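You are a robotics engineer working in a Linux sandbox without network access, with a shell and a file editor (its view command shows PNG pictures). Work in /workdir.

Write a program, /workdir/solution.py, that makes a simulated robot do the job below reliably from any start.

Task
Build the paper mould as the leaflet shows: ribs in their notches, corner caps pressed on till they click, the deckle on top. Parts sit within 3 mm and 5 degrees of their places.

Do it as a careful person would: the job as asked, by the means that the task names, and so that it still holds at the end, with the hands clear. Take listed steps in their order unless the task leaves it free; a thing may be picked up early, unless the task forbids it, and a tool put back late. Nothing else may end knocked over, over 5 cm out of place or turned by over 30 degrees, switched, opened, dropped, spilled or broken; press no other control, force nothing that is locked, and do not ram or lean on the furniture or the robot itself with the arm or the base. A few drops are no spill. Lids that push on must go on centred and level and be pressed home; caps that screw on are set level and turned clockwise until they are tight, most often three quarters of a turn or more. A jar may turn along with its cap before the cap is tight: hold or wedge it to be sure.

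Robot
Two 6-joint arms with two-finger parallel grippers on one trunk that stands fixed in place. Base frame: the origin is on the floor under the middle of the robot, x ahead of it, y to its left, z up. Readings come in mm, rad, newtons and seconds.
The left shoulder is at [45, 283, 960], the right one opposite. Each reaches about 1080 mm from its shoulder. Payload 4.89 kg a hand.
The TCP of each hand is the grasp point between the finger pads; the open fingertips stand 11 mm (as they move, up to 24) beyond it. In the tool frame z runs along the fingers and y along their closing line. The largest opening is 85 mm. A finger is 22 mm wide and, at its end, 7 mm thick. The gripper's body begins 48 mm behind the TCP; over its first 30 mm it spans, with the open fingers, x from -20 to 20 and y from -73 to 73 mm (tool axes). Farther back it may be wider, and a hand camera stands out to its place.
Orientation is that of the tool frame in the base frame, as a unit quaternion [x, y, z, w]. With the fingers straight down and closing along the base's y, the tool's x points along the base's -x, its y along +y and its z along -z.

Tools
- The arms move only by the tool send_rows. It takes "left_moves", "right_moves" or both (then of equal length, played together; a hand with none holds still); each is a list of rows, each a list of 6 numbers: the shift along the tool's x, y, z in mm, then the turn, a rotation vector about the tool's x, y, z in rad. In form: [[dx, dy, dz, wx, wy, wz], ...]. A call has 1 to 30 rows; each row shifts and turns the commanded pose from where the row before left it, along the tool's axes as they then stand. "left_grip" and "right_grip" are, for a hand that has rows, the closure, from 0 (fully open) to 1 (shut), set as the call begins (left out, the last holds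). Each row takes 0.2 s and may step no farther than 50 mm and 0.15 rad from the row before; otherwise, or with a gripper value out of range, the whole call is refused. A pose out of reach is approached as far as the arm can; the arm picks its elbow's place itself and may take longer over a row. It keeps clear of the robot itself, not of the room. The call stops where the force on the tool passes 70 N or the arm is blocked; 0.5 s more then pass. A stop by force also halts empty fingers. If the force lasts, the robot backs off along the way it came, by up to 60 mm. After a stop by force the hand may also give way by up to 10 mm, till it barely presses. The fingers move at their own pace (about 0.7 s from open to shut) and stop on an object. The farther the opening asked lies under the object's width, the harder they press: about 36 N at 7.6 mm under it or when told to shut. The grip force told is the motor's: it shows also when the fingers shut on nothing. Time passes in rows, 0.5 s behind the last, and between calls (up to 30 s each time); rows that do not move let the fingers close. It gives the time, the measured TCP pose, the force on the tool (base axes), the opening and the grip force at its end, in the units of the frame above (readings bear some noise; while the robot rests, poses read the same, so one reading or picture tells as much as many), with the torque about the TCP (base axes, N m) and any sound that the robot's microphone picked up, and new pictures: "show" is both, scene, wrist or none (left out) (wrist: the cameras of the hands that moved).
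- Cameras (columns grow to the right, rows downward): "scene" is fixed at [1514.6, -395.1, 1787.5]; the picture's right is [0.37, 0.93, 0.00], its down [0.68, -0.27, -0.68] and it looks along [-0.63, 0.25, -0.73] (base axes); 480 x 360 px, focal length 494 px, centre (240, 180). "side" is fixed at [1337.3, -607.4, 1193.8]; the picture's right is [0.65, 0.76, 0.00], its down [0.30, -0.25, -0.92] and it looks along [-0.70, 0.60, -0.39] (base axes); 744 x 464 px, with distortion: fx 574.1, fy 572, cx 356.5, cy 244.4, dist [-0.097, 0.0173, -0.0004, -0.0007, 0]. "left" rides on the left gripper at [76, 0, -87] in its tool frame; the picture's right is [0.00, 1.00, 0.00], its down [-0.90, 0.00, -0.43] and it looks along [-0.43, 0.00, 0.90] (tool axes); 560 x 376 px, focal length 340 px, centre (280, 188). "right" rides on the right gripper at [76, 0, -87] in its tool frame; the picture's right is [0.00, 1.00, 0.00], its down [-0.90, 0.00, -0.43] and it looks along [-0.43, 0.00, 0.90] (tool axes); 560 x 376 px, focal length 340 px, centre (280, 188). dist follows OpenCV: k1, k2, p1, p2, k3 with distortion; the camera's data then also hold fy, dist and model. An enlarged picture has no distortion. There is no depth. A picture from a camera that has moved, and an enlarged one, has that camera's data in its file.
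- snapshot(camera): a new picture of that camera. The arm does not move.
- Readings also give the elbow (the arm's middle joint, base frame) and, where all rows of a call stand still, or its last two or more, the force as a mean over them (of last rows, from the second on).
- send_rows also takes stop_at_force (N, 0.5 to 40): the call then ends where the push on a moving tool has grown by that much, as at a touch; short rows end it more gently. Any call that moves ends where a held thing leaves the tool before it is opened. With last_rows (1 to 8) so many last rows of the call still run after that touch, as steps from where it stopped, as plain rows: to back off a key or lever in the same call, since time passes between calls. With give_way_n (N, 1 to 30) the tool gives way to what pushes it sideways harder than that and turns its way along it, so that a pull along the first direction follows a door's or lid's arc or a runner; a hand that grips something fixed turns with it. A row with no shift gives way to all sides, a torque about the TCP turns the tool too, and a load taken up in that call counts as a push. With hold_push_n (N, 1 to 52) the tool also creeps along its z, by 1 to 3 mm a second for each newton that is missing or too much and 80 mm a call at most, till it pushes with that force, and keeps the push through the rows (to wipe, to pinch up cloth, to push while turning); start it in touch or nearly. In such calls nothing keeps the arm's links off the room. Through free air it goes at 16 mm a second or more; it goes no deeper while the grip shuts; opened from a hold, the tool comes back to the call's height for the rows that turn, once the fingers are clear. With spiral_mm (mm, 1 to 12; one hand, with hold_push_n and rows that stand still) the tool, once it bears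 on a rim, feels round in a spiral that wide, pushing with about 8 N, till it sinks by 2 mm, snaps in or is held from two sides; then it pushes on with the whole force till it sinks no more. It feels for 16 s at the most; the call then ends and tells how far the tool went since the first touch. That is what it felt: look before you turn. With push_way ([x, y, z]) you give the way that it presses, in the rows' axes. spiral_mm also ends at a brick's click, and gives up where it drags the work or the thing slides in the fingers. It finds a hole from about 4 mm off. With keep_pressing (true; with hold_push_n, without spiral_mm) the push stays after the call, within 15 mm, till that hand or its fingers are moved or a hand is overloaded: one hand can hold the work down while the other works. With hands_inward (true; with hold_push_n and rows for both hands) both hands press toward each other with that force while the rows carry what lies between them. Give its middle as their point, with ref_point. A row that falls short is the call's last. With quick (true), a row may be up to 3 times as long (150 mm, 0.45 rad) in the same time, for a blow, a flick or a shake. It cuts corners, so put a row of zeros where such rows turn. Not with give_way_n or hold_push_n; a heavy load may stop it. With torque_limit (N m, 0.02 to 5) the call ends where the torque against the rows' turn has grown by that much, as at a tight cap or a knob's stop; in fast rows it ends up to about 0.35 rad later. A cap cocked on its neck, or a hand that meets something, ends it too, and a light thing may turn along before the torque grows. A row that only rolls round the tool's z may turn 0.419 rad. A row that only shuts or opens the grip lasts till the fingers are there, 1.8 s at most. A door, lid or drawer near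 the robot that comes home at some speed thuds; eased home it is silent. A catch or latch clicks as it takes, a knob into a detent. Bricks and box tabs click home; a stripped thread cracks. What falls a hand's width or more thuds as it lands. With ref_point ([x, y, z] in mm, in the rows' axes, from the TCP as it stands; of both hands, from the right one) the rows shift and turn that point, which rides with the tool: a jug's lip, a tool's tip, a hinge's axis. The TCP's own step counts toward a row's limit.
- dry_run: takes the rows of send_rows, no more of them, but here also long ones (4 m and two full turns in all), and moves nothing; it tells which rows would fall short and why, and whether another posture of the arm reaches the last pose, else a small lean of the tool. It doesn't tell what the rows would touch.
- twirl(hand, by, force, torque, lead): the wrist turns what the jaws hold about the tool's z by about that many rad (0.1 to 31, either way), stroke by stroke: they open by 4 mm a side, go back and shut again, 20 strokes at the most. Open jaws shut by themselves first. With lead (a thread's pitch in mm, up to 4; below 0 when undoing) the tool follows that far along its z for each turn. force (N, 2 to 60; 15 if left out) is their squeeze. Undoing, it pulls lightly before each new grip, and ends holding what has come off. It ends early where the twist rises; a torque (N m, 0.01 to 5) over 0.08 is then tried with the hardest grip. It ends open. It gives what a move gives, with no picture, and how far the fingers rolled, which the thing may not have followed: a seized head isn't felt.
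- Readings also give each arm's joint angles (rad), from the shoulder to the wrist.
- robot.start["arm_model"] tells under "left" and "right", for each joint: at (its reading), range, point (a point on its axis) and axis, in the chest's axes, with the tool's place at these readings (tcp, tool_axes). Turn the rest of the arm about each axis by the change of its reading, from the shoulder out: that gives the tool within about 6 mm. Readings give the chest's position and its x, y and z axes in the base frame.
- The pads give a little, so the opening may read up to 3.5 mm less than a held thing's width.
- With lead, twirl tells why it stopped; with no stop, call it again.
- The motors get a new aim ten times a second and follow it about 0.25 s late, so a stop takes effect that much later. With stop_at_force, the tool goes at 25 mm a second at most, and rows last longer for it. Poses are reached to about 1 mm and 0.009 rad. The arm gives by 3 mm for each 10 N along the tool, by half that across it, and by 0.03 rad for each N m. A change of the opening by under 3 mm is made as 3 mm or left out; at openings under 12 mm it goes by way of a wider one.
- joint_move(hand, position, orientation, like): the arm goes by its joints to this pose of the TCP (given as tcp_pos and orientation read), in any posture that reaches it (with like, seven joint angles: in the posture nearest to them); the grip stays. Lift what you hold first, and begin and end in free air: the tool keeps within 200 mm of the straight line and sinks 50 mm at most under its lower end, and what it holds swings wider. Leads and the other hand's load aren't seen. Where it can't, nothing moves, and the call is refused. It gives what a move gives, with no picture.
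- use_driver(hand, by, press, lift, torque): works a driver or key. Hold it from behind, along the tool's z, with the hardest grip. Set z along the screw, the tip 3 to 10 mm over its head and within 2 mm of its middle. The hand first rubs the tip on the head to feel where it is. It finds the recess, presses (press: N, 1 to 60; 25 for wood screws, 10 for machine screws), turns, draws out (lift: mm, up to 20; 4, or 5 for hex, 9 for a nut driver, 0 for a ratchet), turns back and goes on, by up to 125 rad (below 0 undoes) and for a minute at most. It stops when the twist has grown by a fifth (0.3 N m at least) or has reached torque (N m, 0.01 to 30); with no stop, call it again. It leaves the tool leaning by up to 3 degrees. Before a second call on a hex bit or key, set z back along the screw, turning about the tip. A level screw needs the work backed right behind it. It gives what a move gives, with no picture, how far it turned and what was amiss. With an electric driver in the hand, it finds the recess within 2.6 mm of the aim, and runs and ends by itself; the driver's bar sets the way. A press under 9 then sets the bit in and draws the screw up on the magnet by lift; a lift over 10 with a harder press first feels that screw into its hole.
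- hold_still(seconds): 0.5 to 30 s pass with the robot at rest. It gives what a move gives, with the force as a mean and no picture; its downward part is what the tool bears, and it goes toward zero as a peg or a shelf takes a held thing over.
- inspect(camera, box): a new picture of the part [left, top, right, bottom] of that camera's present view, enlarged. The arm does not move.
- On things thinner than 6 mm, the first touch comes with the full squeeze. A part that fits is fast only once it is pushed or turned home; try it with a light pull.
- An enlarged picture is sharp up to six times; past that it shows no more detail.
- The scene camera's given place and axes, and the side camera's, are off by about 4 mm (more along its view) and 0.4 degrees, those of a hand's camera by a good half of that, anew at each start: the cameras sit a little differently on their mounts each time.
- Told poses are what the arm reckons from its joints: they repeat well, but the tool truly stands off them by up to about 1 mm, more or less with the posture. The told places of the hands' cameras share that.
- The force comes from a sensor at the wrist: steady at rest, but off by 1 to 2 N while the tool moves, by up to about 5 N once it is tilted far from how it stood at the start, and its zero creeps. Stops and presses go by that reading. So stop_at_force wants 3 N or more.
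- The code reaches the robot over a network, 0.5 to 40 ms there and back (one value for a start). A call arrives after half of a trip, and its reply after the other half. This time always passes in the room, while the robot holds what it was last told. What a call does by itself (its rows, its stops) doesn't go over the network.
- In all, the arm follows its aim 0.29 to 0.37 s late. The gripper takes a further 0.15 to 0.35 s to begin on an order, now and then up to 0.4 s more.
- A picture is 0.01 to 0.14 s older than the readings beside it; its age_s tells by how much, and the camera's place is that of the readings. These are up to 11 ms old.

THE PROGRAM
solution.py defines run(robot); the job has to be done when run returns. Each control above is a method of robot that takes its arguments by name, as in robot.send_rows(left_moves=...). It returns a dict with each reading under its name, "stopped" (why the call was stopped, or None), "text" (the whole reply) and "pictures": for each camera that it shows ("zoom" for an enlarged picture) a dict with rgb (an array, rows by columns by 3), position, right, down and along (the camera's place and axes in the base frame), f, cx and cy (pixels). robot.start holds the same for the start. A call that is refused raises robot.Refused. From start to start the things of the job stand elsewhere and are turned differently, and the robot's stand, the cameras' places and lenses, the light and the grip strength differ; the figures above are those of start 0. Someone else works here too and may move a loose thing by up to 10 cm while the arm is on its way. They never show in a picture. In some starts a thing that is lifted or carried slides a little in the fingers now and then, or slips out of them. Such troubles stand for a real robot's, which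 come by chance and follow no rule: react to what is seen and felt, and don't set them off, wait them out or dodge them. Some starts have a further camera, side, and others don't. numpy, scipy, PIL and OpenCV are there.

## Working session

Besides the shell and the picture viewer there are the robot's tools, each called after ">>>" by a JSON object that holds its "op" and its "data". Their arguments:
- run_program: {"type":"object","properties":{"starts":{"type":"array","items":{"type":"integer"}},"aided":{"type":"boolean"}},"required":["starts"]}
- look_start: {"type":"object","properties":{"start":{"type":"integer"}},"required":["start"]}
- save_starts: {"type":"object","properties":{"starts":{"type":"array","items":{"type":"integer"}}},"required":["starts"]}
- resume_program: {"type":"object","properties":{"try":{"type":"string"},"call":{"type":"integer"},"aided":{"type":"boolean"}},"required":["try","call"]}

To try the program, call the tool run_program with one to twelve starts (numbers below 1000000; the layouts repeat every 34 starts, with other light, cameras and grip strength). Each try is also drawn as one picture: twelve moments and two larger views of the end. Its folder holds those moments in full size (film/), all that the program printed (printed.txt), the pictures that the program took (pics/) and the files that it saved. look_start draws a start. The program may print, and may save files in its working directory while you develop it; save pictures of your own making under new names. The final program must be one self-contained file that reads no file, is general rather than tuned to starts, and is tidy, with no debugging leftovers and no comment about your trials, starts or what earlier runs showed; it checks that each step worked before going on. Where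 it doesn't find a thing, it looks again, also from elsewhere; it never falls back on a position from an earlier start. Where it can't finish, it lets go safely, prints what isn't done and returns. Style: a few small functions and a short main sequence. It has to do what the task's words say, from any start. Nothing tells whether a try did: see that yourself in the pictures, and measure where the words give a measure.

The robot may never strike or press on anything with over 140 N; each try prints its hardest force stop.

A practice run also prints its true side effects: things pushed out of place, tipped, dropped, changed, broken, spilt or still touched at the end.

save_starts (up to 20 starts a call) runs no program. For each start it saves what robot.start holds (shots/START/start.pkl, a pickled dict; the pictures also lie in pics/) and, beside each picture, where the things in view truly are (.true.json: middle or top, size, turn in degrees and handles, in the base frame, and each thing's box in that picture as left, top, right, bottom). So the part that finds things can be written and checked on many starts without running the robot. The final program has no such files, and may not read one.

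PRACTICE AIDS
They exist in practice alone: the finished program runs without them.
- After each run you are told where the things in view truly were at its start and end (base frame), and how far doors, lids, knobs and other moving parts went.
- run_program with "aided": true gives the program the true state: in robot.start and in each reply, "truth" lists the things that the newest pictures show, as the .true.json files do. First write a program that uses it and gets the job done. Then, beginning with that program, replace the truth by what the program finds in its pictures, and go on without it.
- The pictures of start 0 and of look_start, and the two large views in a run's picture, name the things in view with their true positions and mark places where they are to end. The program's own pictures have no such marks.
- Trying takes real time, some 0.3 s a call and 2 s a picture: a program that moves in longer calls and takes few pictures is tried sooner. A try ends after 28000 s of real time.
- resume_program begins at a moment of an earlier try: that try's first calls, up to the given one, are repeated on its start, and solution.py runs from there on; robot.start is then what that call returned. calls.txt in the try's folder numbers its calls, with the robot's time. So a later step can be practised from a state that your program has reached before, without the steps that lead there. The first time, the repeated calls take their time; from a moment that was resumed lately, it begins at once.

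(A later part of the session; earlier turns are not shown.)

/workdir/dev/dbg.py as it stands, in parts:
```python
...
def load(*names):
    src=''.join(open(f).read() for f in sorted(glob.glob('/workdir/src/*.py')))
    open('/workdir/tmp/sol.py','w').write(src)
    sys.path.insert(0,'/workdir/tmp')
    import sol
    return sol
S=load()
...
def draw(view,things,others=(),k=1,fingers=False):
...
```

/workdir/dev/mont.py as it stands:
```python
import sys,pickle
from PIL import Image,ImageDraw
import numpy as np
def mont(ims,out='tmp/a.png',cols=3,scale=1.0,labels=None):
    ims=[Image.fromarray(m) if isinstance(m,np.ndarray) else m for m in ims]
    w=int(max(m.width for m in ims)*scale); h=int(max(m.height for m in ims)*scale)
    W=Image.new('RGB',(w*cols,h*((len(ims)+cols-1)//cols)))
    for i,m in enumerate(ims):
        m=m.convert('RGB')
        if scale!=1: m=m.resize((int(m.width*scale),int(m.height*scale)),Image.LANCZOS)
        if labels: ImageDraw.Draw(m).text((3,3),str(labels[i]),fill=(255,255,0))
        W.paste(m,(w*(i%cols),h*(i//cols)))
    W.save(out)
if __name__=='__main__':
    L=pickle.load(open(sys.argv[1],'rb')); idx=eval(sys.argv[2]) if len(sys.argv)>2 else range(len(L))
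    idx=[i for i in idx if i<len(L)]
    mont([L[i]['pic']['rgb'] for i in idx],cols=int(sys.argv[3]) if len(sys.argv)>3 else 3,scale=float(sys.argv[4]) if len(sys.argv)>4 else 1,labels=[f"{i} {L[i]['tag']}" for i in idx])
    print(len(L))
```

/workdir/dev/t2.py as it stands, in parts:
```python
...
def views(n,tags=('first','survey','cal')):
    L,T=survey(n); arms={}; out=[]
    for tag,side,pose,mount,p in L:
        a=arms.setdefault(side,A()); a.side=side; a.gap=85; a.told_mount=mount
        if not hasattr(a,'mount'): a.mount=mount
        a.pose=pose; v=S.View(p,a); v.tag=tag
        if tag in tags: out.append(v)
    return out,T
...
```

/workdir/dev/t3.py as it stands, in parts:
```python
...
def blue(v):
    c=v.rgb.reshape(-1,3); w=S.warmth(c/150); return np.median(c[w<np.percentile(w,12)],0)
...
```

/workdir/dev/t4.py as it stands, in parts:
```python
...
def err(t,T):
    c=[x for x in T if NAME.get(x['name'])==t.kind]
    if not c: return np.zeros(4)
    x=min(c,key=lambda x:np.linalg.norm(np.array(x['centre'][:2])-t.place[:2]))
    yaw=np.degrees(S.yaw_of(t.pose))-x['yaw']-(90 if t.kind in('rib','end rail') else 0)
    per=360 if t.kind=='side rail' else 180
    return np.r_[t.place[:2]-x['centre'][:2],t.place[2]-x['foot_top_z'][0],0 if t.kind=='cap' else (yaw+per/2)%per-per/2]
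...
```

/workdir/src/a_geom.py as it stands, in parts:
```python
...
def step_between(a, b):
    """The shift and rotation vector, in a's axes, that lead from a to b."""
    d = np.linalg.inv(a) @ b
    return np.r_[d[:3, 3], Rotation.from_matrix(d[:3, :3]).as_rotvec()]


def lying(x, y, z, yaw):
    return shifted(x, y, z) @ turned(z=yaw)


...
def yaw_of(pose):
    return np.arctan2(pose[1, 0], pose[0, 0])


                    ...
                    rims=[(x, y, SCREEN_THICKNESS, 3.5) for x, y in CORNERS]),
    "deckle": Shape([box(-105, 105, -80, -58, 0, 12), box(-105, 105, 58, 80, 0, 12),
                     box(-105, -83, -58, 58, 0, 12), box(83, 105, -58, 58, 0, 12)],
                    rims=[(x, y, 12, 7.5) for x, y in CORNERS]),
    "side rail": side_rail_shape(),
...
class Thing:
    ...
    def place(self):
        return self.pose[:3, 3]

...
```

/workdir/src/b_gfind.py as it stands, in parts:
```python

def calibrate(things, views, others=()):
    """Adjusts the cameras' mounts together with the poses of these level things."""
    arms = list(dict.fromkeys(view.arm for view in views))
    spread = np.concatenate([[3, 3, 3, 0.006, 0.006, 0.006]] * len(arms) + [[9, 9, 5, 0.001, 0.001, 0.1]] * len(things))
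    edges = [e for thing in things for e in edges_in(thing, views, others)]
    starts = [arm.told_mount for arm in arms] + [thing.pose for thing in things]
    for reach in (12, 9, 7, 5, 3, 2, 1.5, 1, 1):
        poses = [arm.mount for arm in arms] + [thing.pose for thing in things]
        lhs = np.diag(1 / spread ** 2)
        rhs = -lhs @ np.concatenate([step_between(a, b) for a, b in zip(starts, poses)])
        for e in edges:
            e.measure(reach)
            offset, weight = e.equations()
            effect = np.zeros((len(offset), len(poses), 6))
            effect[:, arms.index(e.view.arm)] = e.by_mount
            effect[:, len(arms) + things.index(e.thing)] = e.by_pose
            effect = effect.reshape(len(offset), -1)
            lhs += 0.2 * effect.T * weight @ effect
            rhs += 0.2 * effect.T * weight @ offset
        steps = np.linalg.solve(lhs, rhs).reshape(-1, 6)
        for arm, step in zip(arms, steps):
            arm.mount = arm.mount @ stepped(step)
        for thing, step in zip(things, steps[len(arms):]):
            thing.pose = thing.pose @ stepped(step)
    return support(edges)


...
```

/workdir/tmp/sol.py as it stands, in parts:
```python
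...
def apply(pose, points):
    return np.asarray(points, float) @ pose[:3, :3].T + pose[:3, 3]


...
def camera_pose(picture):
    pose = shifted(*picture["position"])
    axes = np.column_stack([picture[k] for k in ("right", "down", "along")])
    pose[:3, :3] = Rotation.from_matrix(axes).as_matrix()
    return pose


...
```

View /workdir/tmp/a.png

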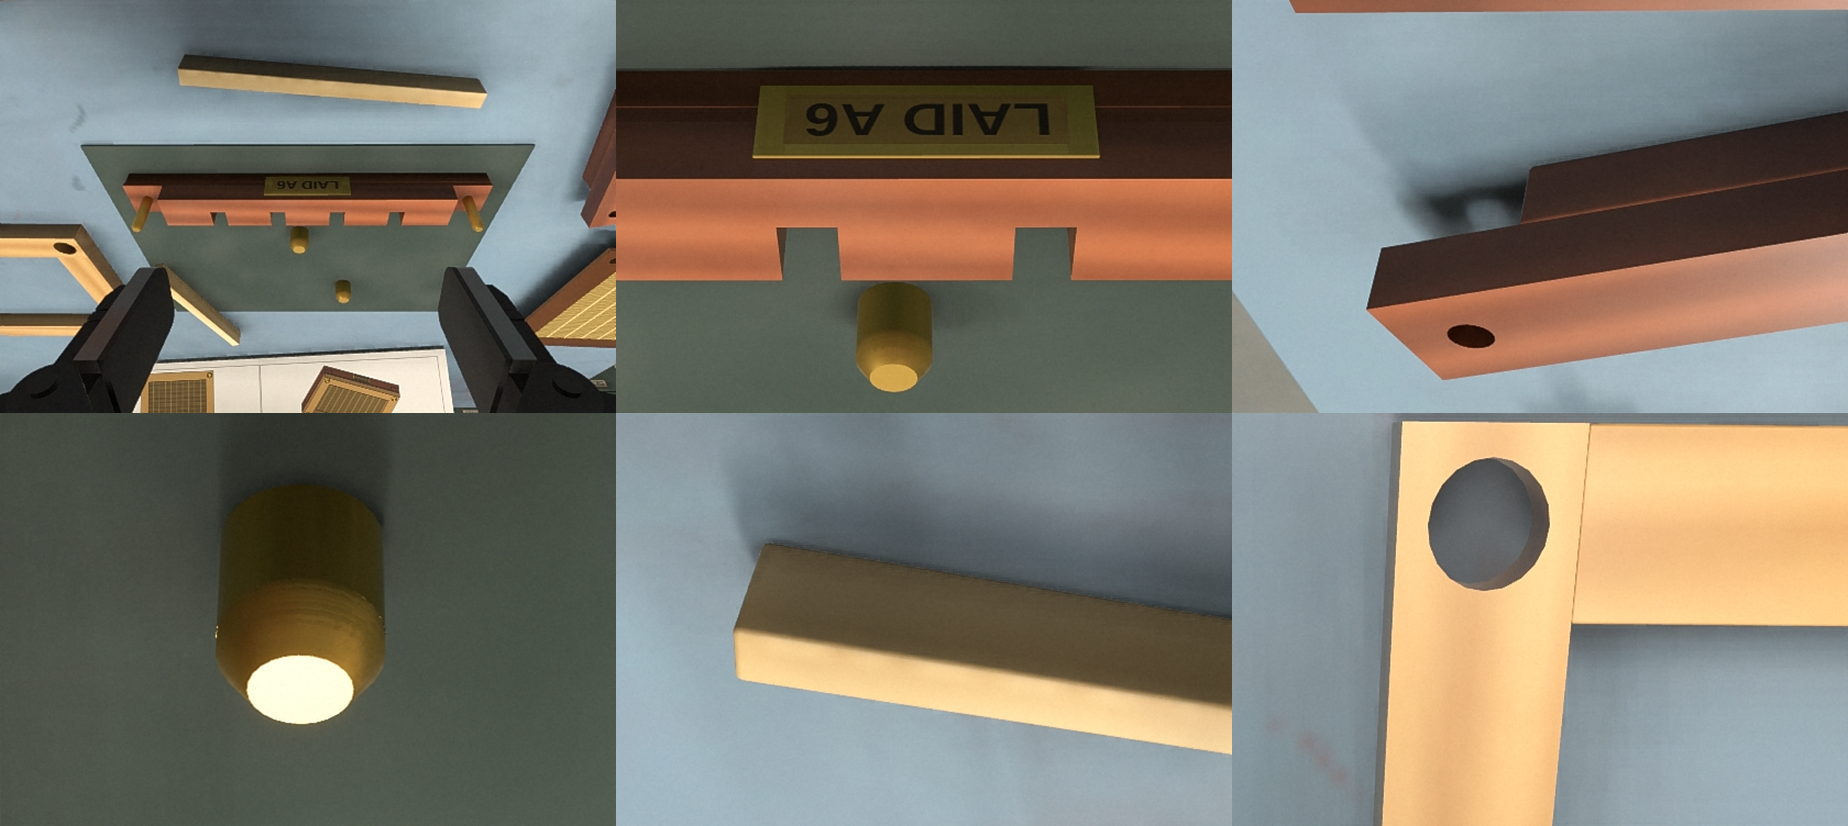

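```bash
cd /workdir && sed -i 's/-58, 0, 12), box(-105, 105, 58, 80, 0, 12)/-58, 0, 13), box(-105, 105, 58, 80, 0, 13)/; s/58, 0, 12), box(83, 105, -58, 58, 0, 12)/58, 0, 13), box(83, 105, -58, 58, 0, 13)/; s/(x, y, 12, 7.5)/(x, y, 13, 7.5)/' src/a_geom.py && cat > dev/t5.py <<'E'
from t4 import *
D=pickle.load(open('tmp/found.pkl','rb'))
def state(n):
    V,T=views(n); f,mp,mounts=D[n]
    for v in V:
        v.arm.mount=mounts[v.arm.side]
        if v.tag=='first': v.arm.table_blue=blue(v)
    return V,T,[S.Thing(k,p) for k,p in f],S.Thing('mat',mp)
if __name__=='__main__':
  Z={}
  for n in ALL:
    V,T,F,mat=state(n); t0=time.time()
    m0={v.arm:v.arm.mount for v in V}
    for t in F:
        z=t.place[2]-err(t,T)[2]; t.pose=S.lying(*t.place[:2],z,S.yaw_of(t.pose))
    q=S.calibrate([mat]+F,[v for v in V if v.tag=='cal'],F,(2,1.5,1,1,.7,.7))
    for t in F: Z.setdefault(t.kind,[]).append(err(t,T))
    Z.setdefault('mat',[]).append(np.r_[(mat.place[:2]+[25,5])%50-25,mat.place[2]-740,0])
    print(n,round(q,2),round(time.time()-t0,1),*[S.step_between(m,a.mount)*[1,1,1,1e3,1e3,1e3] for a,m in m0.items()])
    if n==49: mont([draw(v,F,F,k=2) for v in V if v.tag=='cal'][:4],cols=2,scale=.85)
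  for k,v in Z.items(): v=np.array(v); print(k,np.median(v,0),1.48*np.median(np.abs(v-np.median(v,0)),0))
E
sed -i 's/def calibrate(things, views, others=()):/def calibrate(things, views, others=(), reaches=(12, 9, 7, 5, 3, 2, 1.5, 1, 1)):/; s/for reach in (12, 9, 7, 5, 3, 2, 1.5, 1, 1):/for reach in reaches:/' src/b_gfind.py; python3 dev/t5.py
```

```text
3 0.89 0.7 [ 0.19  0.46 -0.16  1.01 -0.72  0.49] [ 0.44  0.13 -0.04  0.41 -1.12 -0.42]
35 0.88 0.6 [-0.35  0.45 -0.22  1.27  1.32  0.07] [-0.22 -0.2  -0.06 -0.49  0.63 -0.67]
36 0.93 0.6 [ 0.11  0.11  0.04  0.26 -0.61  1.19] [ 0.2   0.48  0.09  1.66 -0.45  0.22]
38 0.86 0.7 [-0.4   0.58 -0.04  1.71  1.31 -0.45] [-0.02  0.33  0.12  1.16 -0.09 -0.63]
42 0.85 0.6 [-0.3  -0.07 -0.15 -0.09  0.82  0.17] [-0.35  0.08 -0.06  0.18  1.03  0.01]
45 0.93 0.7 [-0.08 -0.18 -0.14 -0.37  0.22  0.4 ] [ 0.4   0.3  -0.02  0.88 -1.05 -0.26]
49 0.87 0.7 [ 0.48 -0.59 -0.   -2.   -1.64  0.73] [ 0.17 -0.03 -0.25  0.04 -0.57 -0.77]
54 0.87 0.7 [-0.44  0.21  0.23  1.55  1.85 -1.19] [-0.12 -0.37  0.43 -0.76 -0.18 -0.47]
55 0.89 0.6 [ 0.1  -0.13  0.01 -0.43 -0.31  0.05] [ 0.77 -0.12  0.11 -0.06 -2.18 -0.87]
59 0.84 0.7 [ 0.94 -0.09  0.27  0.3  -3.11 -1.6 ] [-0.05 -0.17 -0.01 -0.41 -0.01  0.53]
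63 0.91 0.8 [-0.31  0.13 -0.09  0.61  0.98 -0.45] [-0.3   0.16  0.26  0.61  0.64  0.  ]
66 0.85 0.6 [-0.72 -0.13 -0.29 -0.24  1.81  0.37] [-0.04 -0.16  0.39  0.13  0.24  0.27]
67 0.86 0.7 [ 0.25  0.12  0.03  0.92 -0.   -1.25] [ 0.44 -0.1   0.56  0.25 -1.5   0.76]
screen [-0.01 -0.34 -0.03  0.08] [0.46 0.31 0.49 0.38]
deckle [ 0.23 -0.04 -0.13 -0.05] [0.26 0.52 0.43 0.4 ]
side rail [-0.06 -0.16  0.22 -0.09] [0.43 0.51 0.52 0.22]
end rail [-0.62 -0.38 -0.22 -0.  ] [0.64 0.47 0.54 0.27]
rib [ 0.29 -0.09 -0.4   0.03] [0.69 0.63 0.39 0.27]
cap [-0.05 -0.05  0.    0.  ] [0.64 0.46 0.11 0.  ]
mat [-0.12 -0.17 -0.66  0.  ] [0.33 0.32 0.21 0.  ]
```

View /workdir/tmp/a.png

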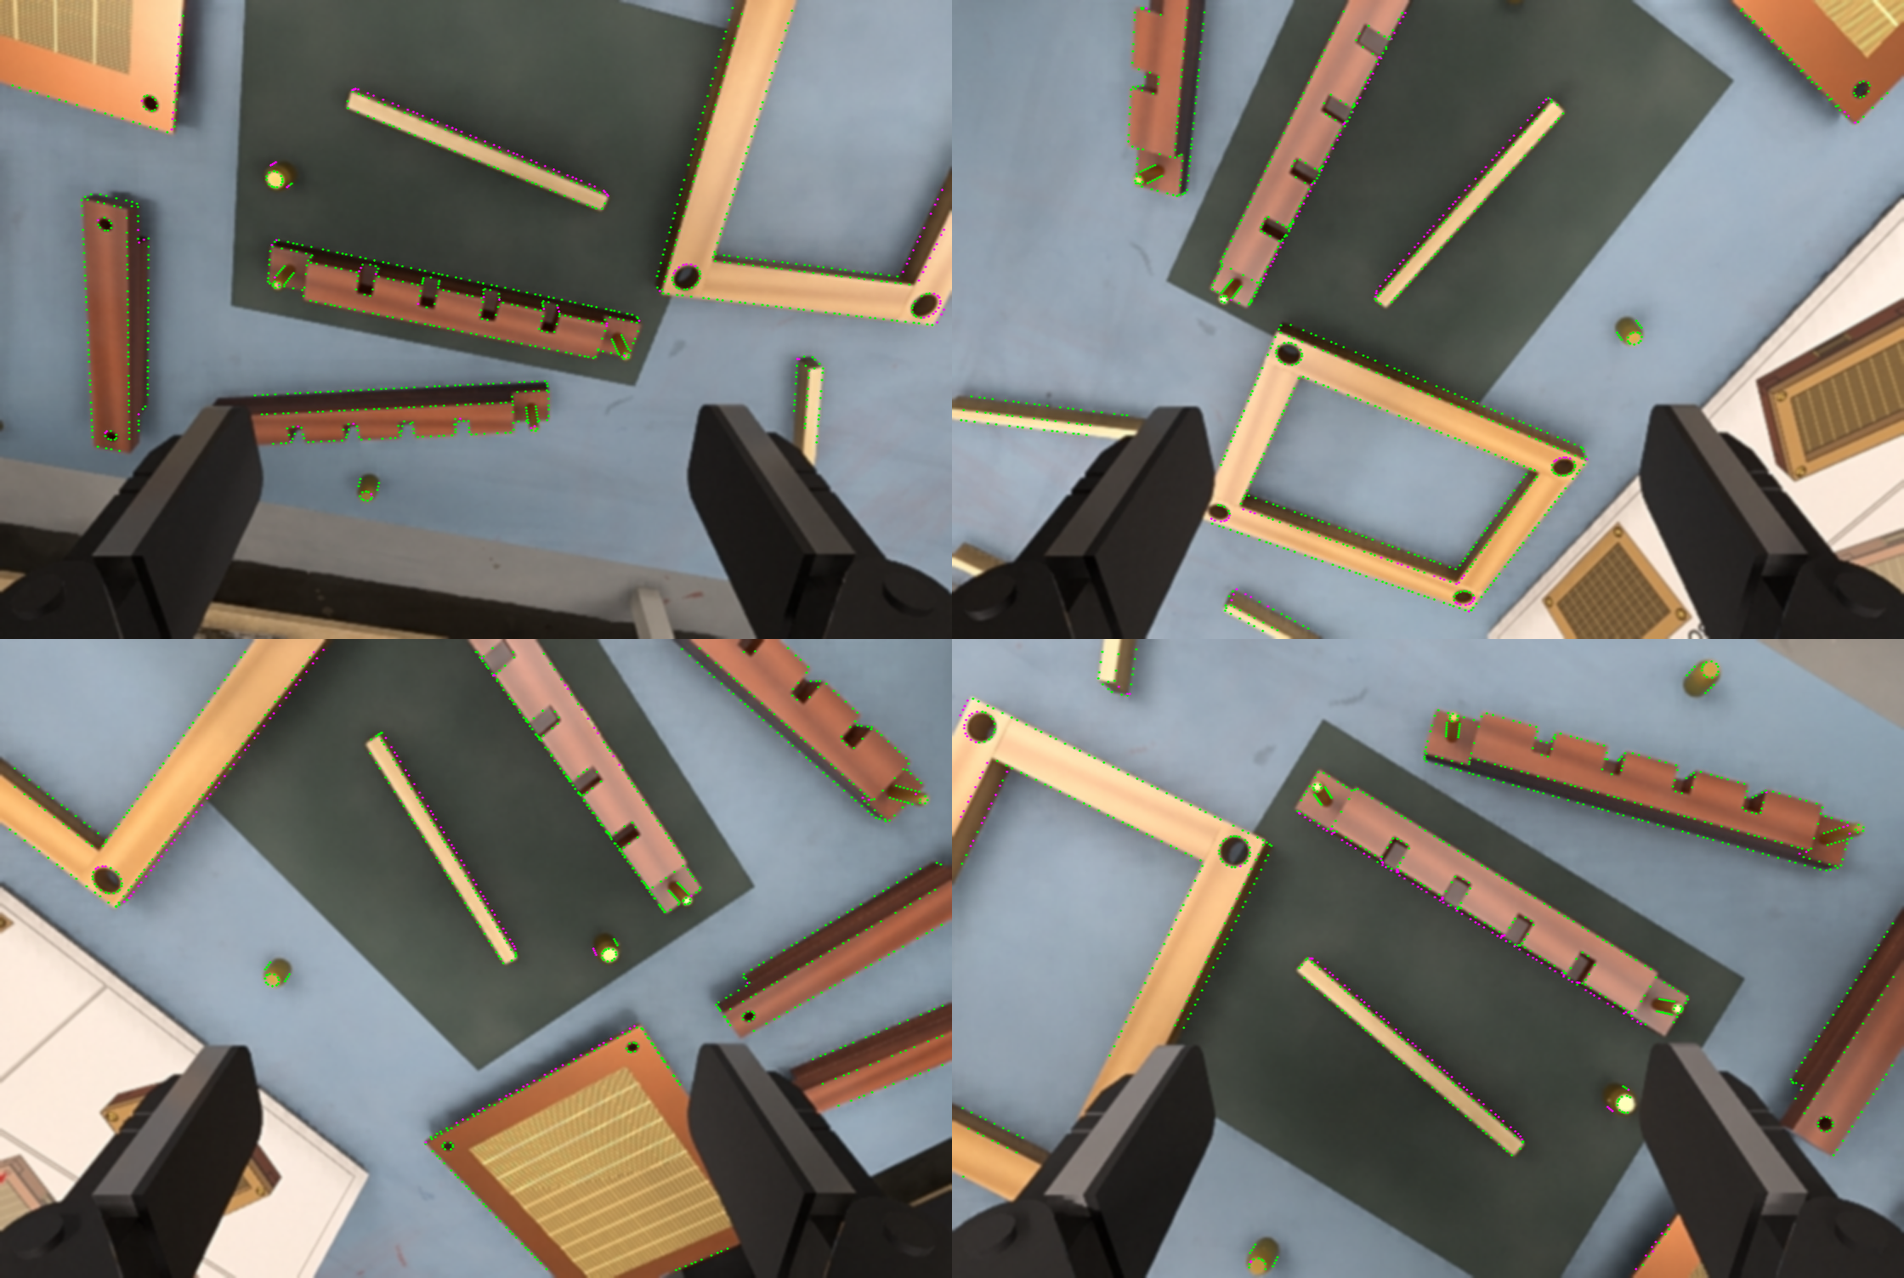

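```bash
cd /workdir
cat dev/p2.py dev/p4.py; cat runs/008_start0/printed.txt | head -60; grep -n "" runs/006_start0/calls.txt | sed -n 8,16p | cut -c1-200; python3 - <<'E'
import pickle
L=pickle.load(open('/workdir/runs/006_start0/log.pkl','rb'))
print(L[0].keys())
s=pickle.load(open('/workdir/shots/0/start.pkl','rb')); print(s.keys())
E
cat dev/base.py | head -70
```

```text
def run(robot):
    b=B(robot); T=robot.start['truth']
    S=[t for t in T if t['name']=='wire screen'][0]
    c=np.array(S['centre']); a=np.radians(S['yaw']); ey=Rz(a)[:,1]
    Rl=down(a-np.pi/2); Rr=down(a+np.pi/2)
    z=np.array([0,0,1.])
    go2(b,c+ey*100+z*200,Rl,c-ey*100+z*200,Rr); show(b,'above'); print(b.r['text'])
    go2(b,c+ey*97+z*40,Rl,c-ey*97+z*40,Rr); show(b,'above')
    go2(b,c+ey*97+z*5,Rl,c-ey*97+z*5,Rr); show(b,'down')
    b.shot('left');b.shot('right');b.shot('side')
    for k in range(14):
        b.r=robot.send_rows(left_moves=[[-.7,0,0,0,0,0],[0]*6,[0]*6],right_moves=[[-.7,0,0,0,0,0],[0]*6,[0]*6]); show(b,'in')
        if b.r['left_wrist_force'][1]>6 and b.r['right_wrist_force'][1]<-6: break
    b.shot('left');b.shot('right')
    b.r=robot.send_rows(left_moves=[[0,0,-4,0,0,0]]*10,right_moves=[[0,0,-4,0,0,0]]*10); show(b,'up')
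    b.shot('left');b.shot('right');p=b.shot('side'); u,v=proj(p,c+40*z); b.shot('side','z',[u-90,v-70,u+90,v+42])
    print([t for t in b.log[-1]['truth'] if 'wire' in t['name']])
    d=np.array([15,-3.,0])
    for k in range(4):
        b.r=robot.send_rows(left_moves=[list(Rl.T@d)+[0,0,0]]*5,right_moves=[list(Rr.T@d)+[0,0,0]]*5); show(b,'carry')
    b.shot('left');b.shot('right');b.shot('side')
    print([t for t in b.log[-1]['truth'] if 'wire' in t['name']])
    b.r=robot.send_rows(left_moves=[list(-Rl.T@d)+[0,0,0]]*20,right_moves=[list(-Rr.T@d)+[0,0,0]]*20); show(b,'back')
    b.r=robot.send_rows(left_moves=[[0,0,3.9,0,0,0]]*10,right_moves=[[0,0,3.9,0,0,0]]*10); show(b,'down')
    b.r=robot.send_rows(left_moves=[[2,0,0,0,0,0]]*4,right_moves=[[2,0,0,0,0,0]]*4); show(b,'out')
    b.r=robot.send_rows(left_moves=[[0,0,-30,0,0,0]]*5,right_moves=[[0,0,-30,0,0,0]]*5); show(b,'up')
    b.go('left',[350,450,1100],down())
    # finger length
    b.go('right',[560,-190,850],down()); 
    for g in (1,0.9,0.74,0.6,0.4,0):
        b.go('right',[545,-100,790],down(np.pi/2),grip=g)
        b.r=robot.send_rows(right_moves=[[0]*6]*4)
        b.r=robot.send_rows(right_moves=[[0,0,1.5,0,0,0]]*30,stop_at_force=4)
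        b.r=robot.hold_still(seconds=0.5)
        print(g,b.r['right_finger_gap'],b.r['right_tcp_pos'],b.r['right_wrist_force'])
        b.shot('right','tip')
    print(b.r['text'])
    b.go('right',[545,-100,850])
    for k in range(8):
        b.r=robot.send_rows(right_moves=[[0.2,0,0,0,0,0.001],[0]*6]); p=b.shot('right'); print(b.r['right_tcp_pos'],p['position'],p['right']*1000)
    for k in range(8):
        b.r=robot.send_rows(right_moves=[[-0.2,0,0,0,0,-0.001],[0]*6]); p=b.shot('right'); print(b.r['right_tcp_pos'],p['position'],p['right']*1000)
    b.save()
def run(robot):
    b=B(robot); h='right'
    cp,cR=b.pose(h); rec=[]
    def to(p,R,tag,tail=0,n=None,**kw):
        nonlocal cp,cR
        rows=b.rows(cp,cR,np.array(p,float),R,n=n)+[[0]*6]*tail
        b.r=robot.send_rows(right_moves=rows,**kw); cp,cR=np.array(p,float),R
        m,mR=b.pose(h)
        e=Rot.from_matrix(mR@DOWN.T).as_euler('xyz')*1000
        print(tag,cp-P,m-P,m-cp,e.round(),b.r['right_joint angles'],b.r['right_elbow'],b.r['t'])
    P=np.array([650.,20,850]); to(P+[0,0,20],DOWN,'go')
    for k in range(20): to(P+[0,0,19-k],DOWN,'dn')
    for k in range(6): to(P+[0,0,-3-3*k],DOWN,'dn3')
    for k in range(12): to(P+[k,0,-18],DOWN,'x')
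    for k in range(8): to(P+[11+0.3*k,0,-18],DOWN,'gw',give_way_n=20)
    for k in range(8): to(P+[14+0.3*k,0,-18],DOWN,'sf',stop_at_force=20)
    for k in range(8): to(P+[17+0.3*k,0,-18],DOWN,'q',quick=True)
go [ 0.  0. 20.] [ 0.5 -0.4 20.6] [ 0.5 -0.4  0.6] [-2.  0.  0.] [0.457, 0.696, 0.0, 1.333, 2.028, 1.573, 0.457] [301.1, -292.8, 1286.2] 3.9
dn [ 0.  0. 19.] [-0.4 -0.3 18.1] [-0.4 -0.3 -0.9] [-2.  0.  0.] [0.459, 0.696, 0.0, 1.337, 2.033, 1.573, 0.459] [302.0, -293.0, 1285.9] 5.6
dn [ 0.  0. 18.] [-0.4 -0.2 18.3] [-0.4 -0.2  0.3] [-2.  0.  0.] [0.459, 0.696, 0.0, 1.337, 2.033, 1.573, 0.459] [302.0, -293.0, 1285.9] 6.4
dn [ 0.  0. 17.] [-0.6 -0.4 17.5] [-0.6 -0.4  0.5] [-2.  0.  0.] [0.459, 0.698, 0.0, 1.339, 2.035, 1.573, 0.459] [302.0, -293.0, 1285.9] 7.2
dn [ 0.  0. 16.] [-0.2 -0.3 16.3] [-0.2 -0.3  0.3] [-2.  0.  0.] [0.459, 0.7, 0.0, 1.339, 2.039, 1.573, 0.459] [302.0, -292.9, 1285.1] 8.0
dn [ 0.  0. 15.] [-0.4 -0.2 15.4] [-0.4 -0.2  0.4] [-2.  0.  0.] [0.459, 0.7, 0.0, 1.34, 2.04, 1.573, 0.459] [303.0, -293.0, 1285.1] 8.8
dn [ 0.  0. 14.] [-0.4 -0.3 14.2] [-0.4 -0.3  0.2] [-2.  0.  0.] [0.459, 0.702, 0.0, 1.34, 2.042, 1.573, 0.459] [303.1, -292.1, 1284.9] 9.7
dn [ 0.  0. 13.] [-0.4 -0.2 13.3] [-0.4 -0.2  0.3] [-2.  0.  0.] [0.459, 0.703, 0.0, 1.342, 2.044, 1.573, 0.459] [302.9, -292.1, 1284.0] 10.5
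dn [ 0.  0. 12.] [-0.4 -0.2 12.5] [-0.4 -0.2  0.5] [-2.  0.  0.] [0.459, 0.703, 0.0, 1.344, 2.046, 1.573, 0.459] [303.9, -292.1, 1284.1] 11.3
dn [ 0.  0. 11.] [-0.5 -0.4 11.2] [-0.5 -0.4  0.2] [-2.  0.  0.] [0.459, 0.705, 0.0, 1.344, 2.049, 1.573, 0.459] [303.9, -292.1, 1284.1] 12.1
dn [ 0.  0. 10.] [-0.4 -0.2 10.2] [-0.4 -0.2  0.2] [-2.  0.  0.] [0.459, 0.705, 0.0, 1.346, 2.051, 1.573, 0.459] [304.1, -292.0, 1283.1] 12.9
dn [0. 0. 9.] [-0.5 -0.2  9.1] [-0.5 -0.2  0.1] [-2.  0.  0.] [0.459, 0.707, 0.0, 1.346, 2.053, 1.573, 0.459] [304.1, -292.0, 1283.1] 13.8
dn [0. 0. 8.] [-0.4 -0.5  8.1] [-0.4 -0.5  0.1] [-2.  0.  0.] [0.459, 0.709, 0.0, 1.347, 2.054, 1.573, 0.459] [305.0, -291.1, 1283.1] 14.6
dn [0. 0. 7.] [-0.3 -0.3  7.3] [-0.3 -0.3  0.3] [-2.  0.  0.] [0.459, 0.709, 0.0, 1.347, 2.056, 1.573, 0.459] [304.9, -290.9, 1281.9] 15.4
dn [0. 0. 6.] [-0.5 -0.5  6.2] [-0.5 -0.5  0.2] [-2.  0.  0.] [0.459, 0.71, 0.0, 1.349, 2.058, 1.573, 0.459] [305.9, -291.1, 1281.7] 16.2
dn [0. 0. 5.] [-0.3 -0.5  5. ] [-0.3 -0.5  0. ] [-2.  0.  0.] [0.459, 0.712, 0.0, 1.349, 2.061, 1.573, 0.459] [305.9, -291.1, 1281.7] 17.0
dn [0. 0. 4.] [-0.4 -0.3  4.1] [-0.4 -0.3  0.1] [-2.  0.  0.] [0.459, 0.712, 0.0, 1.351, 2.063, 1.573, 0.459] [305.9, -291.1, 1281.7] 17.8
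dn [0. 0. 3.] [-0.6 -0.4  3.2] [-0.6 -0.4  0.2] [-2.  0.  0.] [0.459, 0.714, 0.0, 1.351, 2.065, 1.573, 0.459] [306.8, -291.0, 1281.1] 18.6
dn [0. 0. 2.] [-0.2 -0.3  1.9] [-0.2 -0.3 -0.1] [-2.  0.  0.] [0.457, 0.716, 0.0, 1.353, 2.066, 1.573, 0.459] [306.9, -289.9, 1281.1] 19.5
dn [0. 0. 1.] [-0.7 -0.4  0.9] [-0.7 -0.4 -0.1] [-2.  0.  0.] [0.457, 0.716, 0.0, 1.353, 2.068, 1.573, 0.459] [306.9, -289.9, 1281.1] 20.3
dn [0. 0. 0.] [-0.3 -0.4 -0.2] [-0.3 -0.4 -0.2] [-2.  0.  0.] [0.457, 0.717, 0.0, 1.354, 2.07, 1.573, 0.459] [308.2, -290.2, 1280.1] 21.1
dn3 [ 0.  0. -3.] [-0.4 -0.3 -3.3] [-0.4 -0.3 -0.3] [-2.  0.  0.] [0.457, 0.721, 0.0, 1.356, 2.077, 1.573, 0.459] [309.0, -289.9, 1279.0] 21.9
dn3 [ 0.  0. -6.] [-0.5 -0.3 -6.5] [-0.5 -0.3 -0.5] [-2.  0.  0.] [0.457, 0.724, 0.0, 1.358, 2.084, 1.573, 0.459] [310.1, -289.2, 1278.1] 22.7
dn3 [ 0.  0. -9.] [-0.4 -0.5 -9.4] [-0.4 -0.5 -0.4] [-2.  0.  0.] [0.457, 0.728, 0.0, 1.361, 2.089, 1.573, 0.459] [311.1, -289.1, 1277.0] 23.6
dn3 [  0.   0. -12.] [ -0.5  -0.5 -12.4] [-0.5 -0.5 -0.4] [-2.  0.  0.] [0.457, 0.733, 0.0, 1.363, 2.094, 1.573, 0.459] [311.9, -288.1, 1275.8] 24.4
dn3 [  0.   0. -15.] [ -0.4  -0.5 -15.4] [-0.4 -0.5 -0.4] [-2.  0.  0.] [0.457, 0.737, 0.0, 1.365, 2.1, 1.573, 0.459] [313.1, -287.9, 1274.9] 25.2
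dn3 [  0.   0. -18.] [ -0.2  -0.4 -17.6] [-0.2 -0.4  0.4] [-2.  0.  0.] [0.457, 0.738, 0.0, 1.367, 2.105, 1.573, 0.459] [313.9, -287.0, 1274.0] 26.0
x [  0.   0. -18.] [ -0.2  -0.4 -17.6] [-0.2 -0.4  0.4] [-2.  0.  0.] [0.457, 0.738, 0.0, 1.367, 2.105, 1.573, 0.459] [313.9, -287.0, 1274.0] 26.8
x [  1.   0. -18.] [  1.1   0.3 -17.8] [0.1 0.3 0.2] [-2.  0.  0.] [0.457, 0.742, 0.0, 1.361, 2.103, 1.573, 0.459] [314.9, -287.0, 1273.0] 27.6
x [  2.   0. -18.] [  2.1  -0.3 -17.8] [ 0.1 -0.3  0.2] [-2.  0.  0.] [0.457, 0.744, 0.0, 1.36, 2.101, 1.573, 0.457] [314.9, -287.0, 1273.0] 28.5
x [  3.   0. -18.] [  3.   -0.7 -17.8] [ 0.  -0.7  0.2] [-2.  0.  0.] [0.456, 0.744, 0.0, 1.358, 2.101, 1.573, 0.456] [314.9, -287.0, 1273.0] 29.3
x [  4.   0. -18.] [  4.3   0.  -17.9] [0.3 0.  0.1] [-2.  0.  0.] [0.456, 0.747, 0.0, 1.351, 2.098, 1.573, 0.456] [316.1, -287.1, 1272.0] 30.1
x [  5.   0. -18.] [  5.2  -0.5 -17.9] [ 0.2 -0.5  0.1] [-2.  0.  0.] [0.454, 0.749, 0.0, 1.349, 2.098, 1.573, 0.456] [316.9, -287.0, 1271.2] 30.9
x [  6.   0. -18.] [  6.5  -0.1 -18.1] [ 0.5 -0.1 -0.1] [-2.  0.  0.] [0.454, 0.752, 0.0, 1.344, 2.094, 1.573, 0.456] [317.9, -285.9, 1270.9] 31.7
x [  7.   0. -18.] [  6.5  -0.1 -17.9] [-0.5 -0.1  0.1] [-2.  0.  0.] [0.454, 0.75, 0.0, 1.344, 2.094, 1.573, 0.456] [317.9, -285.9, 1270.9] 32.5
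x [  8.   0. -18.] [  7.5  -0.3 -17.7] [-0.5 -0.3  0.3] [-2.  0.  0.] [0.454, 0.752, 0.0, 1.342, 2.094, 1.573, 0.454] [318.1, -286.1, 1270.1] 33.4
x [  9.   0. -18.] [  8.7   0.2 -18.1] [-0.3  0.2 -0.1] [-2.  0.  0.] [0.454, 0.756, 0.0, 1.337, 2.091, 1.573, 0.454] [319.1, -286.0, 1269.0] 34.2
x [ 10.   0. -18.] [  9.7  -0.2 -17.8] [-0.3 -0.2  0.2] [-2.  0.  0.] [0.452, 0.756, 0.0, 1.335, 2.091, 1.573, 0.454] [319.1, -286.0, 1269.0] 35.0
x [ 11.   0. -18.] [ 10.7  -0.6 -18. ] [-0.3 -0.6  0. ] [-2.  0.  0.] [0.452, 0.757, 0.0, 1.333, 2.089, 1.573, 0.452] [320.0, -286.1, 1268.9] 35.8
gw [ 11.   0. -18.] [ 10.6  -0.6 -18. ] [-0.4 -0.6  0. ] [-2.  0.  0.] [0.452, 0.757, 0.0, 1.333, 2.089, 1.573, 0.452] [320.0, -286.1, 1268.9] 36.6
gw [ 11.3   0.  -18. ] [ 10.6  -0.6 -18. ] [-0.7 -0.6  0. ] [-2.  0.  0.] [0.452, 0.757, 0.0, 1.333, 2.089, 1.573, 0.452] [320.0, -286.1, 1268.9] 37.5
gw [ 11.6   0.  -18. ] [ 12.    0.  -17.9] [0.4 0.  0.1] [-2.  0.  0.] [0.452, 0.761, 0.0, 1.326, 2.087, 1.573, 0.452] [320.9, -286.0, 1268.0] 38.3
gw [ 11.9   0.  -18. ] [ 11.9  -0.1 -17.9] [ 0.  -0.1  0.1] [-2.  0.  0.] [0.452, 0.761, 0.0, 1.328, 2.087, 1.573, 0.452] [320.9, -286.0, 1268.0] 39.1
gw [ 12.2   0.  -18. ] [ 11.9  -0.1 -17.9] [-0.3 -0.1  0.1] [-2.  0.  0.] [0.452, 0.761, 0.0, 1.328, 2.087, 1.573, 0.452] [320.9, -286.0, 1268.0] 39.9
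gw [ 12.5   0.  -18. ] [ 12.9  -0.2 -17.9] [ 0.4 -0.2  0.1] [-2.  0.  0.] [0.45, 0.761, 0.0, 1.325, 2.086, 1.573, 0.45] [320.9, -286.0, 1268.0] 40.7
gw [ 12.8   0.  -18. ] [ 12.8  -0.2 -18. ] [ 0.  -0.2  0. ] [-2.  0.  0.] [0.45, 0.761, 0.0, 1.325, 2.086, 1.573, 0.45] [320.9, -286.0, 1268.0] 41.5
gw [ 13.1   0.  -18. ] [ 12.8  -0.2 -18. ] [-0.3 -0.2  0. ] [-2.  0.  0.] [0.45, 0.761, 0.0, 1.325, 2.086, 1.573, 0.45] [320.9, -286.0, 1268.0] 42.4
sf [ 14.   0. -18.] [ 13.6  -0.7 -18. ] [-0.4 -0.7  0. ] [-2.  0.  0.] [0.449, 0.763, 0.0, 1.323, 2.086, 1.573, 0.45] [321.3, -286.1, 1266.9] 43.2
sf [ 14.3   0.  -18. ] [ 14.3   0.2 -18. ] [0.  0.2 0. ] [-2.  0.  0.] [0.45, 0.764, 0.0, 1.319, 2.084, 1.573, 0.45] [321.9, -285.9, 1267.0] 44.0
sf [ 14.6   0.  -18. ] [ 14.4   0.2 -18. ] [-0.2  0.2  0. ] [-2.  0.  0.] [0.45, 0.764, 0.0, 1.319, 2.084, 1.573, 0.45] [321.9, -285.9, 1267.0] 44.8
sf [ 14.9   0.  -18. ] [ 15.1  -0.2 -17.9] [ 0.2 -0.2  0.1] [-2.  0.  0.] [0.449, 0.766, 0.0, 1.318, 2.082, 1.573, 0.45] [322.0, -286.0, 1266.1] 45.6
sf [ 15.2   0.  -18. ] [ 15.1  -0.2 -17.8] [-0.1 -0.2  0.2] [-2.  0.  0.] [0.449, 0.766, 0.0, 1.318, 2.082, 1.573, 0.45] [322.0, -286.0, 1266.1] 46.4
sf [ 15.5   0.  -18. ] [ 15.1  -0.1 -17.8] [-0.4 -0.1  0.2] [-2.  0.  0.] [0.449, 0.766, 0.0, 1.318, 2.082, 1.573, 0.45] [322.0, -286.0, 1266.1] 47.3
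sf [ 15.8   0.  -18. ] [ 16.   -0.4 -17.8] [ 0.2 -0.4  0.2] [-2.  0.  0.] [0.449, 0.766, 0.0, 1.316, 2.082, 1.573, 0.449] [323.0, -285.9, 1266.1] 48.1
sf [ 16.1   0.  -18. ] [ 16.   -0.4 -17.8] [-0.1 -0.4  0.2] [-2.  0.  0.] [0.449, 0.766, 0.0, 1.316, 2.082, 1.573, 0.449] [323.0, -285.9, 1266.1] 48.9
q [ 17.   0. -18.] [ 17.1  -0.1 -17.9] [ 0.1 -0.1  0.1] [-2.  0.  0.] [0.449, 0.77, 0.0, 1.309, 2.079, 1.573, 0.449] [323.8, -286.0, 1265.1] 49.7
q [ 17.3   0.  -18. ] [ 17.2  -0.1 -17.8] [-0.1 -0.1  0.2] [-2.  0.  0.] [0.449, 0.77, 0.0, 1.309, 2.079, 1.573, 0.449] [323.8, -286.0, 1265.1] 50.5
q [ 17.6   0.  -18. ] [ 17.2   0.  -17.8] [-0.4  0.   0.2] [-2.  0.  0.] [0.449, 0.77, 0.0, 1.309, 2.079, 1.573, 0.449] [323.8, -286.0, 1265.1] 51.3
q [ 17.9   0.  -18. ] [ 18.2  -0.3 -17.9] [ 0.3 -0.3  0.1] [-2.  0.  0.] [0.447, 0.771, 0.0, 1.307, 2.077, 1.573, 0.447] [323.8, -286.0, 1265.1] 52.2
q [ 18.2   0.  -18. ] [ 18.2  -0.3 -17.9] [ 0.  -0.3  0.1] [-2.  0.  0.] [0.447, 0.771, 0.0, 1.307, 2.079, 1.573, 0.447] [323.8, -286.0, 1265.1] 53.0
8:8 8.3 s send_rows
9:9 9.5 s send_rows
10:10 10.7 s send_rows
11:11 11.9 s send_rows
12:12 13.2 s send_rows
13:13 14.4 s send_rows
14:14 15.6 s send_rows
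15:15 16.8 s send_rows
16:16 18.0 s send_rows
dict_keys(['tag', 'cam', 'pic', 'left', 'right', 'truth'])
dict_keys(['stopped', 'text', 't', 'left_tcp_pos', 'left_orientation', 'left_wrist_force', 'left_wrist_torque', 'left_finger_gap', 'left_gripper_force', 'left_joint angles', 'left_elbow', 'right_tcp_pos', 'right_orientation', 'right_wrist_force', 'right_wrist_torque', 'right_finger_gap', 'right_gripper_force', 'right_joint angles', 'right_elbow', 'chest position', 'chest axes', 'pictures', 'arm_model'])
import numpy as np, pickle, cv2
from scipy.spatial.transform import Rotation as Rot
np.set_printoptions(precision=2,suppress=True,linewidth=160)
def Rz(a): return Rot.from_rotvec([0,0,a]).as_matrix()
def Ry(a): return Rot.from_rotvec([0,a,0]).as_matrix()
def Rx(a): return Rot.from_rotvec([a,0,0]).as_matrix()
DOWN=np.diag([-1.,1.,-1.])
def down(yaw=0,pitch=0): return Rz(yaw)@DOWN@Ry(pitch)
class B:
    def __init__(s,robot):
        s.robot=robot; s.r=robot.start; s.log=[]
    def pose(s,h):
        return np.array(s.r[h+'_tcp_pos'],float),Rot.from_quat(s.r[h+'_orientation']).as_matrix()
    def rows(s,p0,R0,p1,R1,step=40,turn=0.13,n=None):
        rv=Rot.from_matrix(R0.T@R1).as_rotvec()
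        n=n or int(max(1,np.ceil(np.linalg.norm(p1-p0)/step),np.ceil(np.linalg.norm(rv)/turn)))
        out=[]
        for i in range(n):
            R=R0@Rot.from_rotvec(rv*i/n).as_matrix()
            out.append([float(v) for v in np.r_[R.T@(p1-p0)/n,rv/n]])
        return out
    def go(s,h,p=None,R=None,grip=None,step=40,**kw):
        p0,R0=s.pose(h)
        p=p0 if p is None else np.array(p,float); R=R0 if R is None else R
        rows=s.rows(p0,R0,p,R,step)
        for i in range(0,len(rows),30):
            a={h+'_moves':rows[i:i+30]}
            if grip is not None: a[h+'_grip']=grip
            s.r=s.robot.send_rows(**a,**kw)
            if s.r['stopped']: print('stopped',s.r['stopped']); break
        return s.r
    def shot(s,cam,tag='',box=None):
        r=s.robot.snapshot(camera=cam) if box is None else s.robot.inspect(camera=cam,box=[int(b) for b in box])
        p=list(r['pictures'].values())[0]
        s.log.append(dict(tag=tag,cam=cam,pic=p,left=s.pose('left'),right=s.pose('right'),truth=r.get('truth')))
        return p
    def save(s,name='log.pkl'): pickle.dump(s.log,open(name,'wb'))
def proj(p,P):
    d=np.array(P,float)-p['position']
    z=d@p['along']
    return np.stack([p['cx']+p['f']*(d@p['right'])/z, p['cy']+p['f']*(d@p['down'])/z],-1)
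CAM_P=np.array([76.,0,-87]); CAM_A=np.array([-0.43,0,0.9028]); CAM_TILT=0.4443
def view_pose(target,dist,yaw,pitch):
    R=down(yaw,pitch)
    c=np.array(target,float)-dist*(R@CAM_A)
    return c-R@CAM_P,R
def go2(b,pl,Rl,pr,Rr,n=None,**kw):
    a=b.pose('left'); c=b.pose('right')
    n=n or max(len(b.rows(*a,np.array(pl,float),Rl)),len(b.rows(*c,np.array(pr,float),Rr)))
    L=b.rows(*a,np.array(pl,float),Rl,n=n); R=b.rows(*c,np.array(pr,float),Rr,n=n)
    for i in range(0,n,30):
        b.r=b.robot.send_rows(left_moves=L[i:i+30],right_moves=R[i:i+30],**kw)
    return b.r
def show(b,tag):
    r=b.r
    print(tag,'t',r['t'],'L',r['left_tcp_pos'],r['left_wrist_force'],'R',r['right_tcp_pos'],r['right_wrist_force'],r['stopped'])
```

```bash
cd /workdir && python3 - <<'E'
import sys; sys.path.insert(0,'dev')
from dbg import *
L=pickle.load(open('runs/006_start0/log.pkl','rb'))[-16:]
g=lambda l: np.float32(cv2.cvtColor(l['pic']['rgb'],cv2.COLOR_RGB2GRAY))
ref=L[0]; p0=ref['pic']
pts=cv2.goodFeaturesToTrack(np.uint8(g(ref)[:230]),60,.05,10)
C0=S.camera_pose(p0); d=np.c_[(pts[:,0]-[279.5,187.5])/p0['f'],np.ones(len(pts))]@C0[:3,:3].T
W=C0[:3,3]+d*((750-C0[2,3])/d[:,2:])
for l in L[1:]:
    q,st,_=cv2.calcOpticalFlowPyrLK(np.uint8(g(ref)),np.uint8(g(l)),pts,None)
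    loc=S.apply(np.linalg.inv(S.camera_pose(l['pic'])),W); pred=[279.5,187.5]+p0['f']*loc[:,:2]/loc[:,2:]
    print(np.median(q[:,0]-pts[:,0],0),np.median(pred-pts[:,0],0))
E
```

```text
[-0.01  0.11] [0.03 0.01]
[-0.61  2.13] [-0.32  2.18]
[-0.57  2.01] [-0.37  1.97]
[0.43 2.15] [1.44 2.64]
[0.65 2.3 ] [1.41 2.65]
[0.57 2.26] [1.41 2.65]
[-0.21  3.84] [0.14 4.21]
[-0.02  3.92] [0.1  4.06]
[0.4  2.19] [1.01 2.7 ]
[0.48 2.25] [1.03 2.69]
[0.45 2.25] [1.03 2.69]
[0.56 2.33] [1.04 2.7 ]
[0.83 2.54] [0.96 3.22]
[1.49 0.38] [1.81 1.04]
[1.6  0.34] [1.82 1.21]
```

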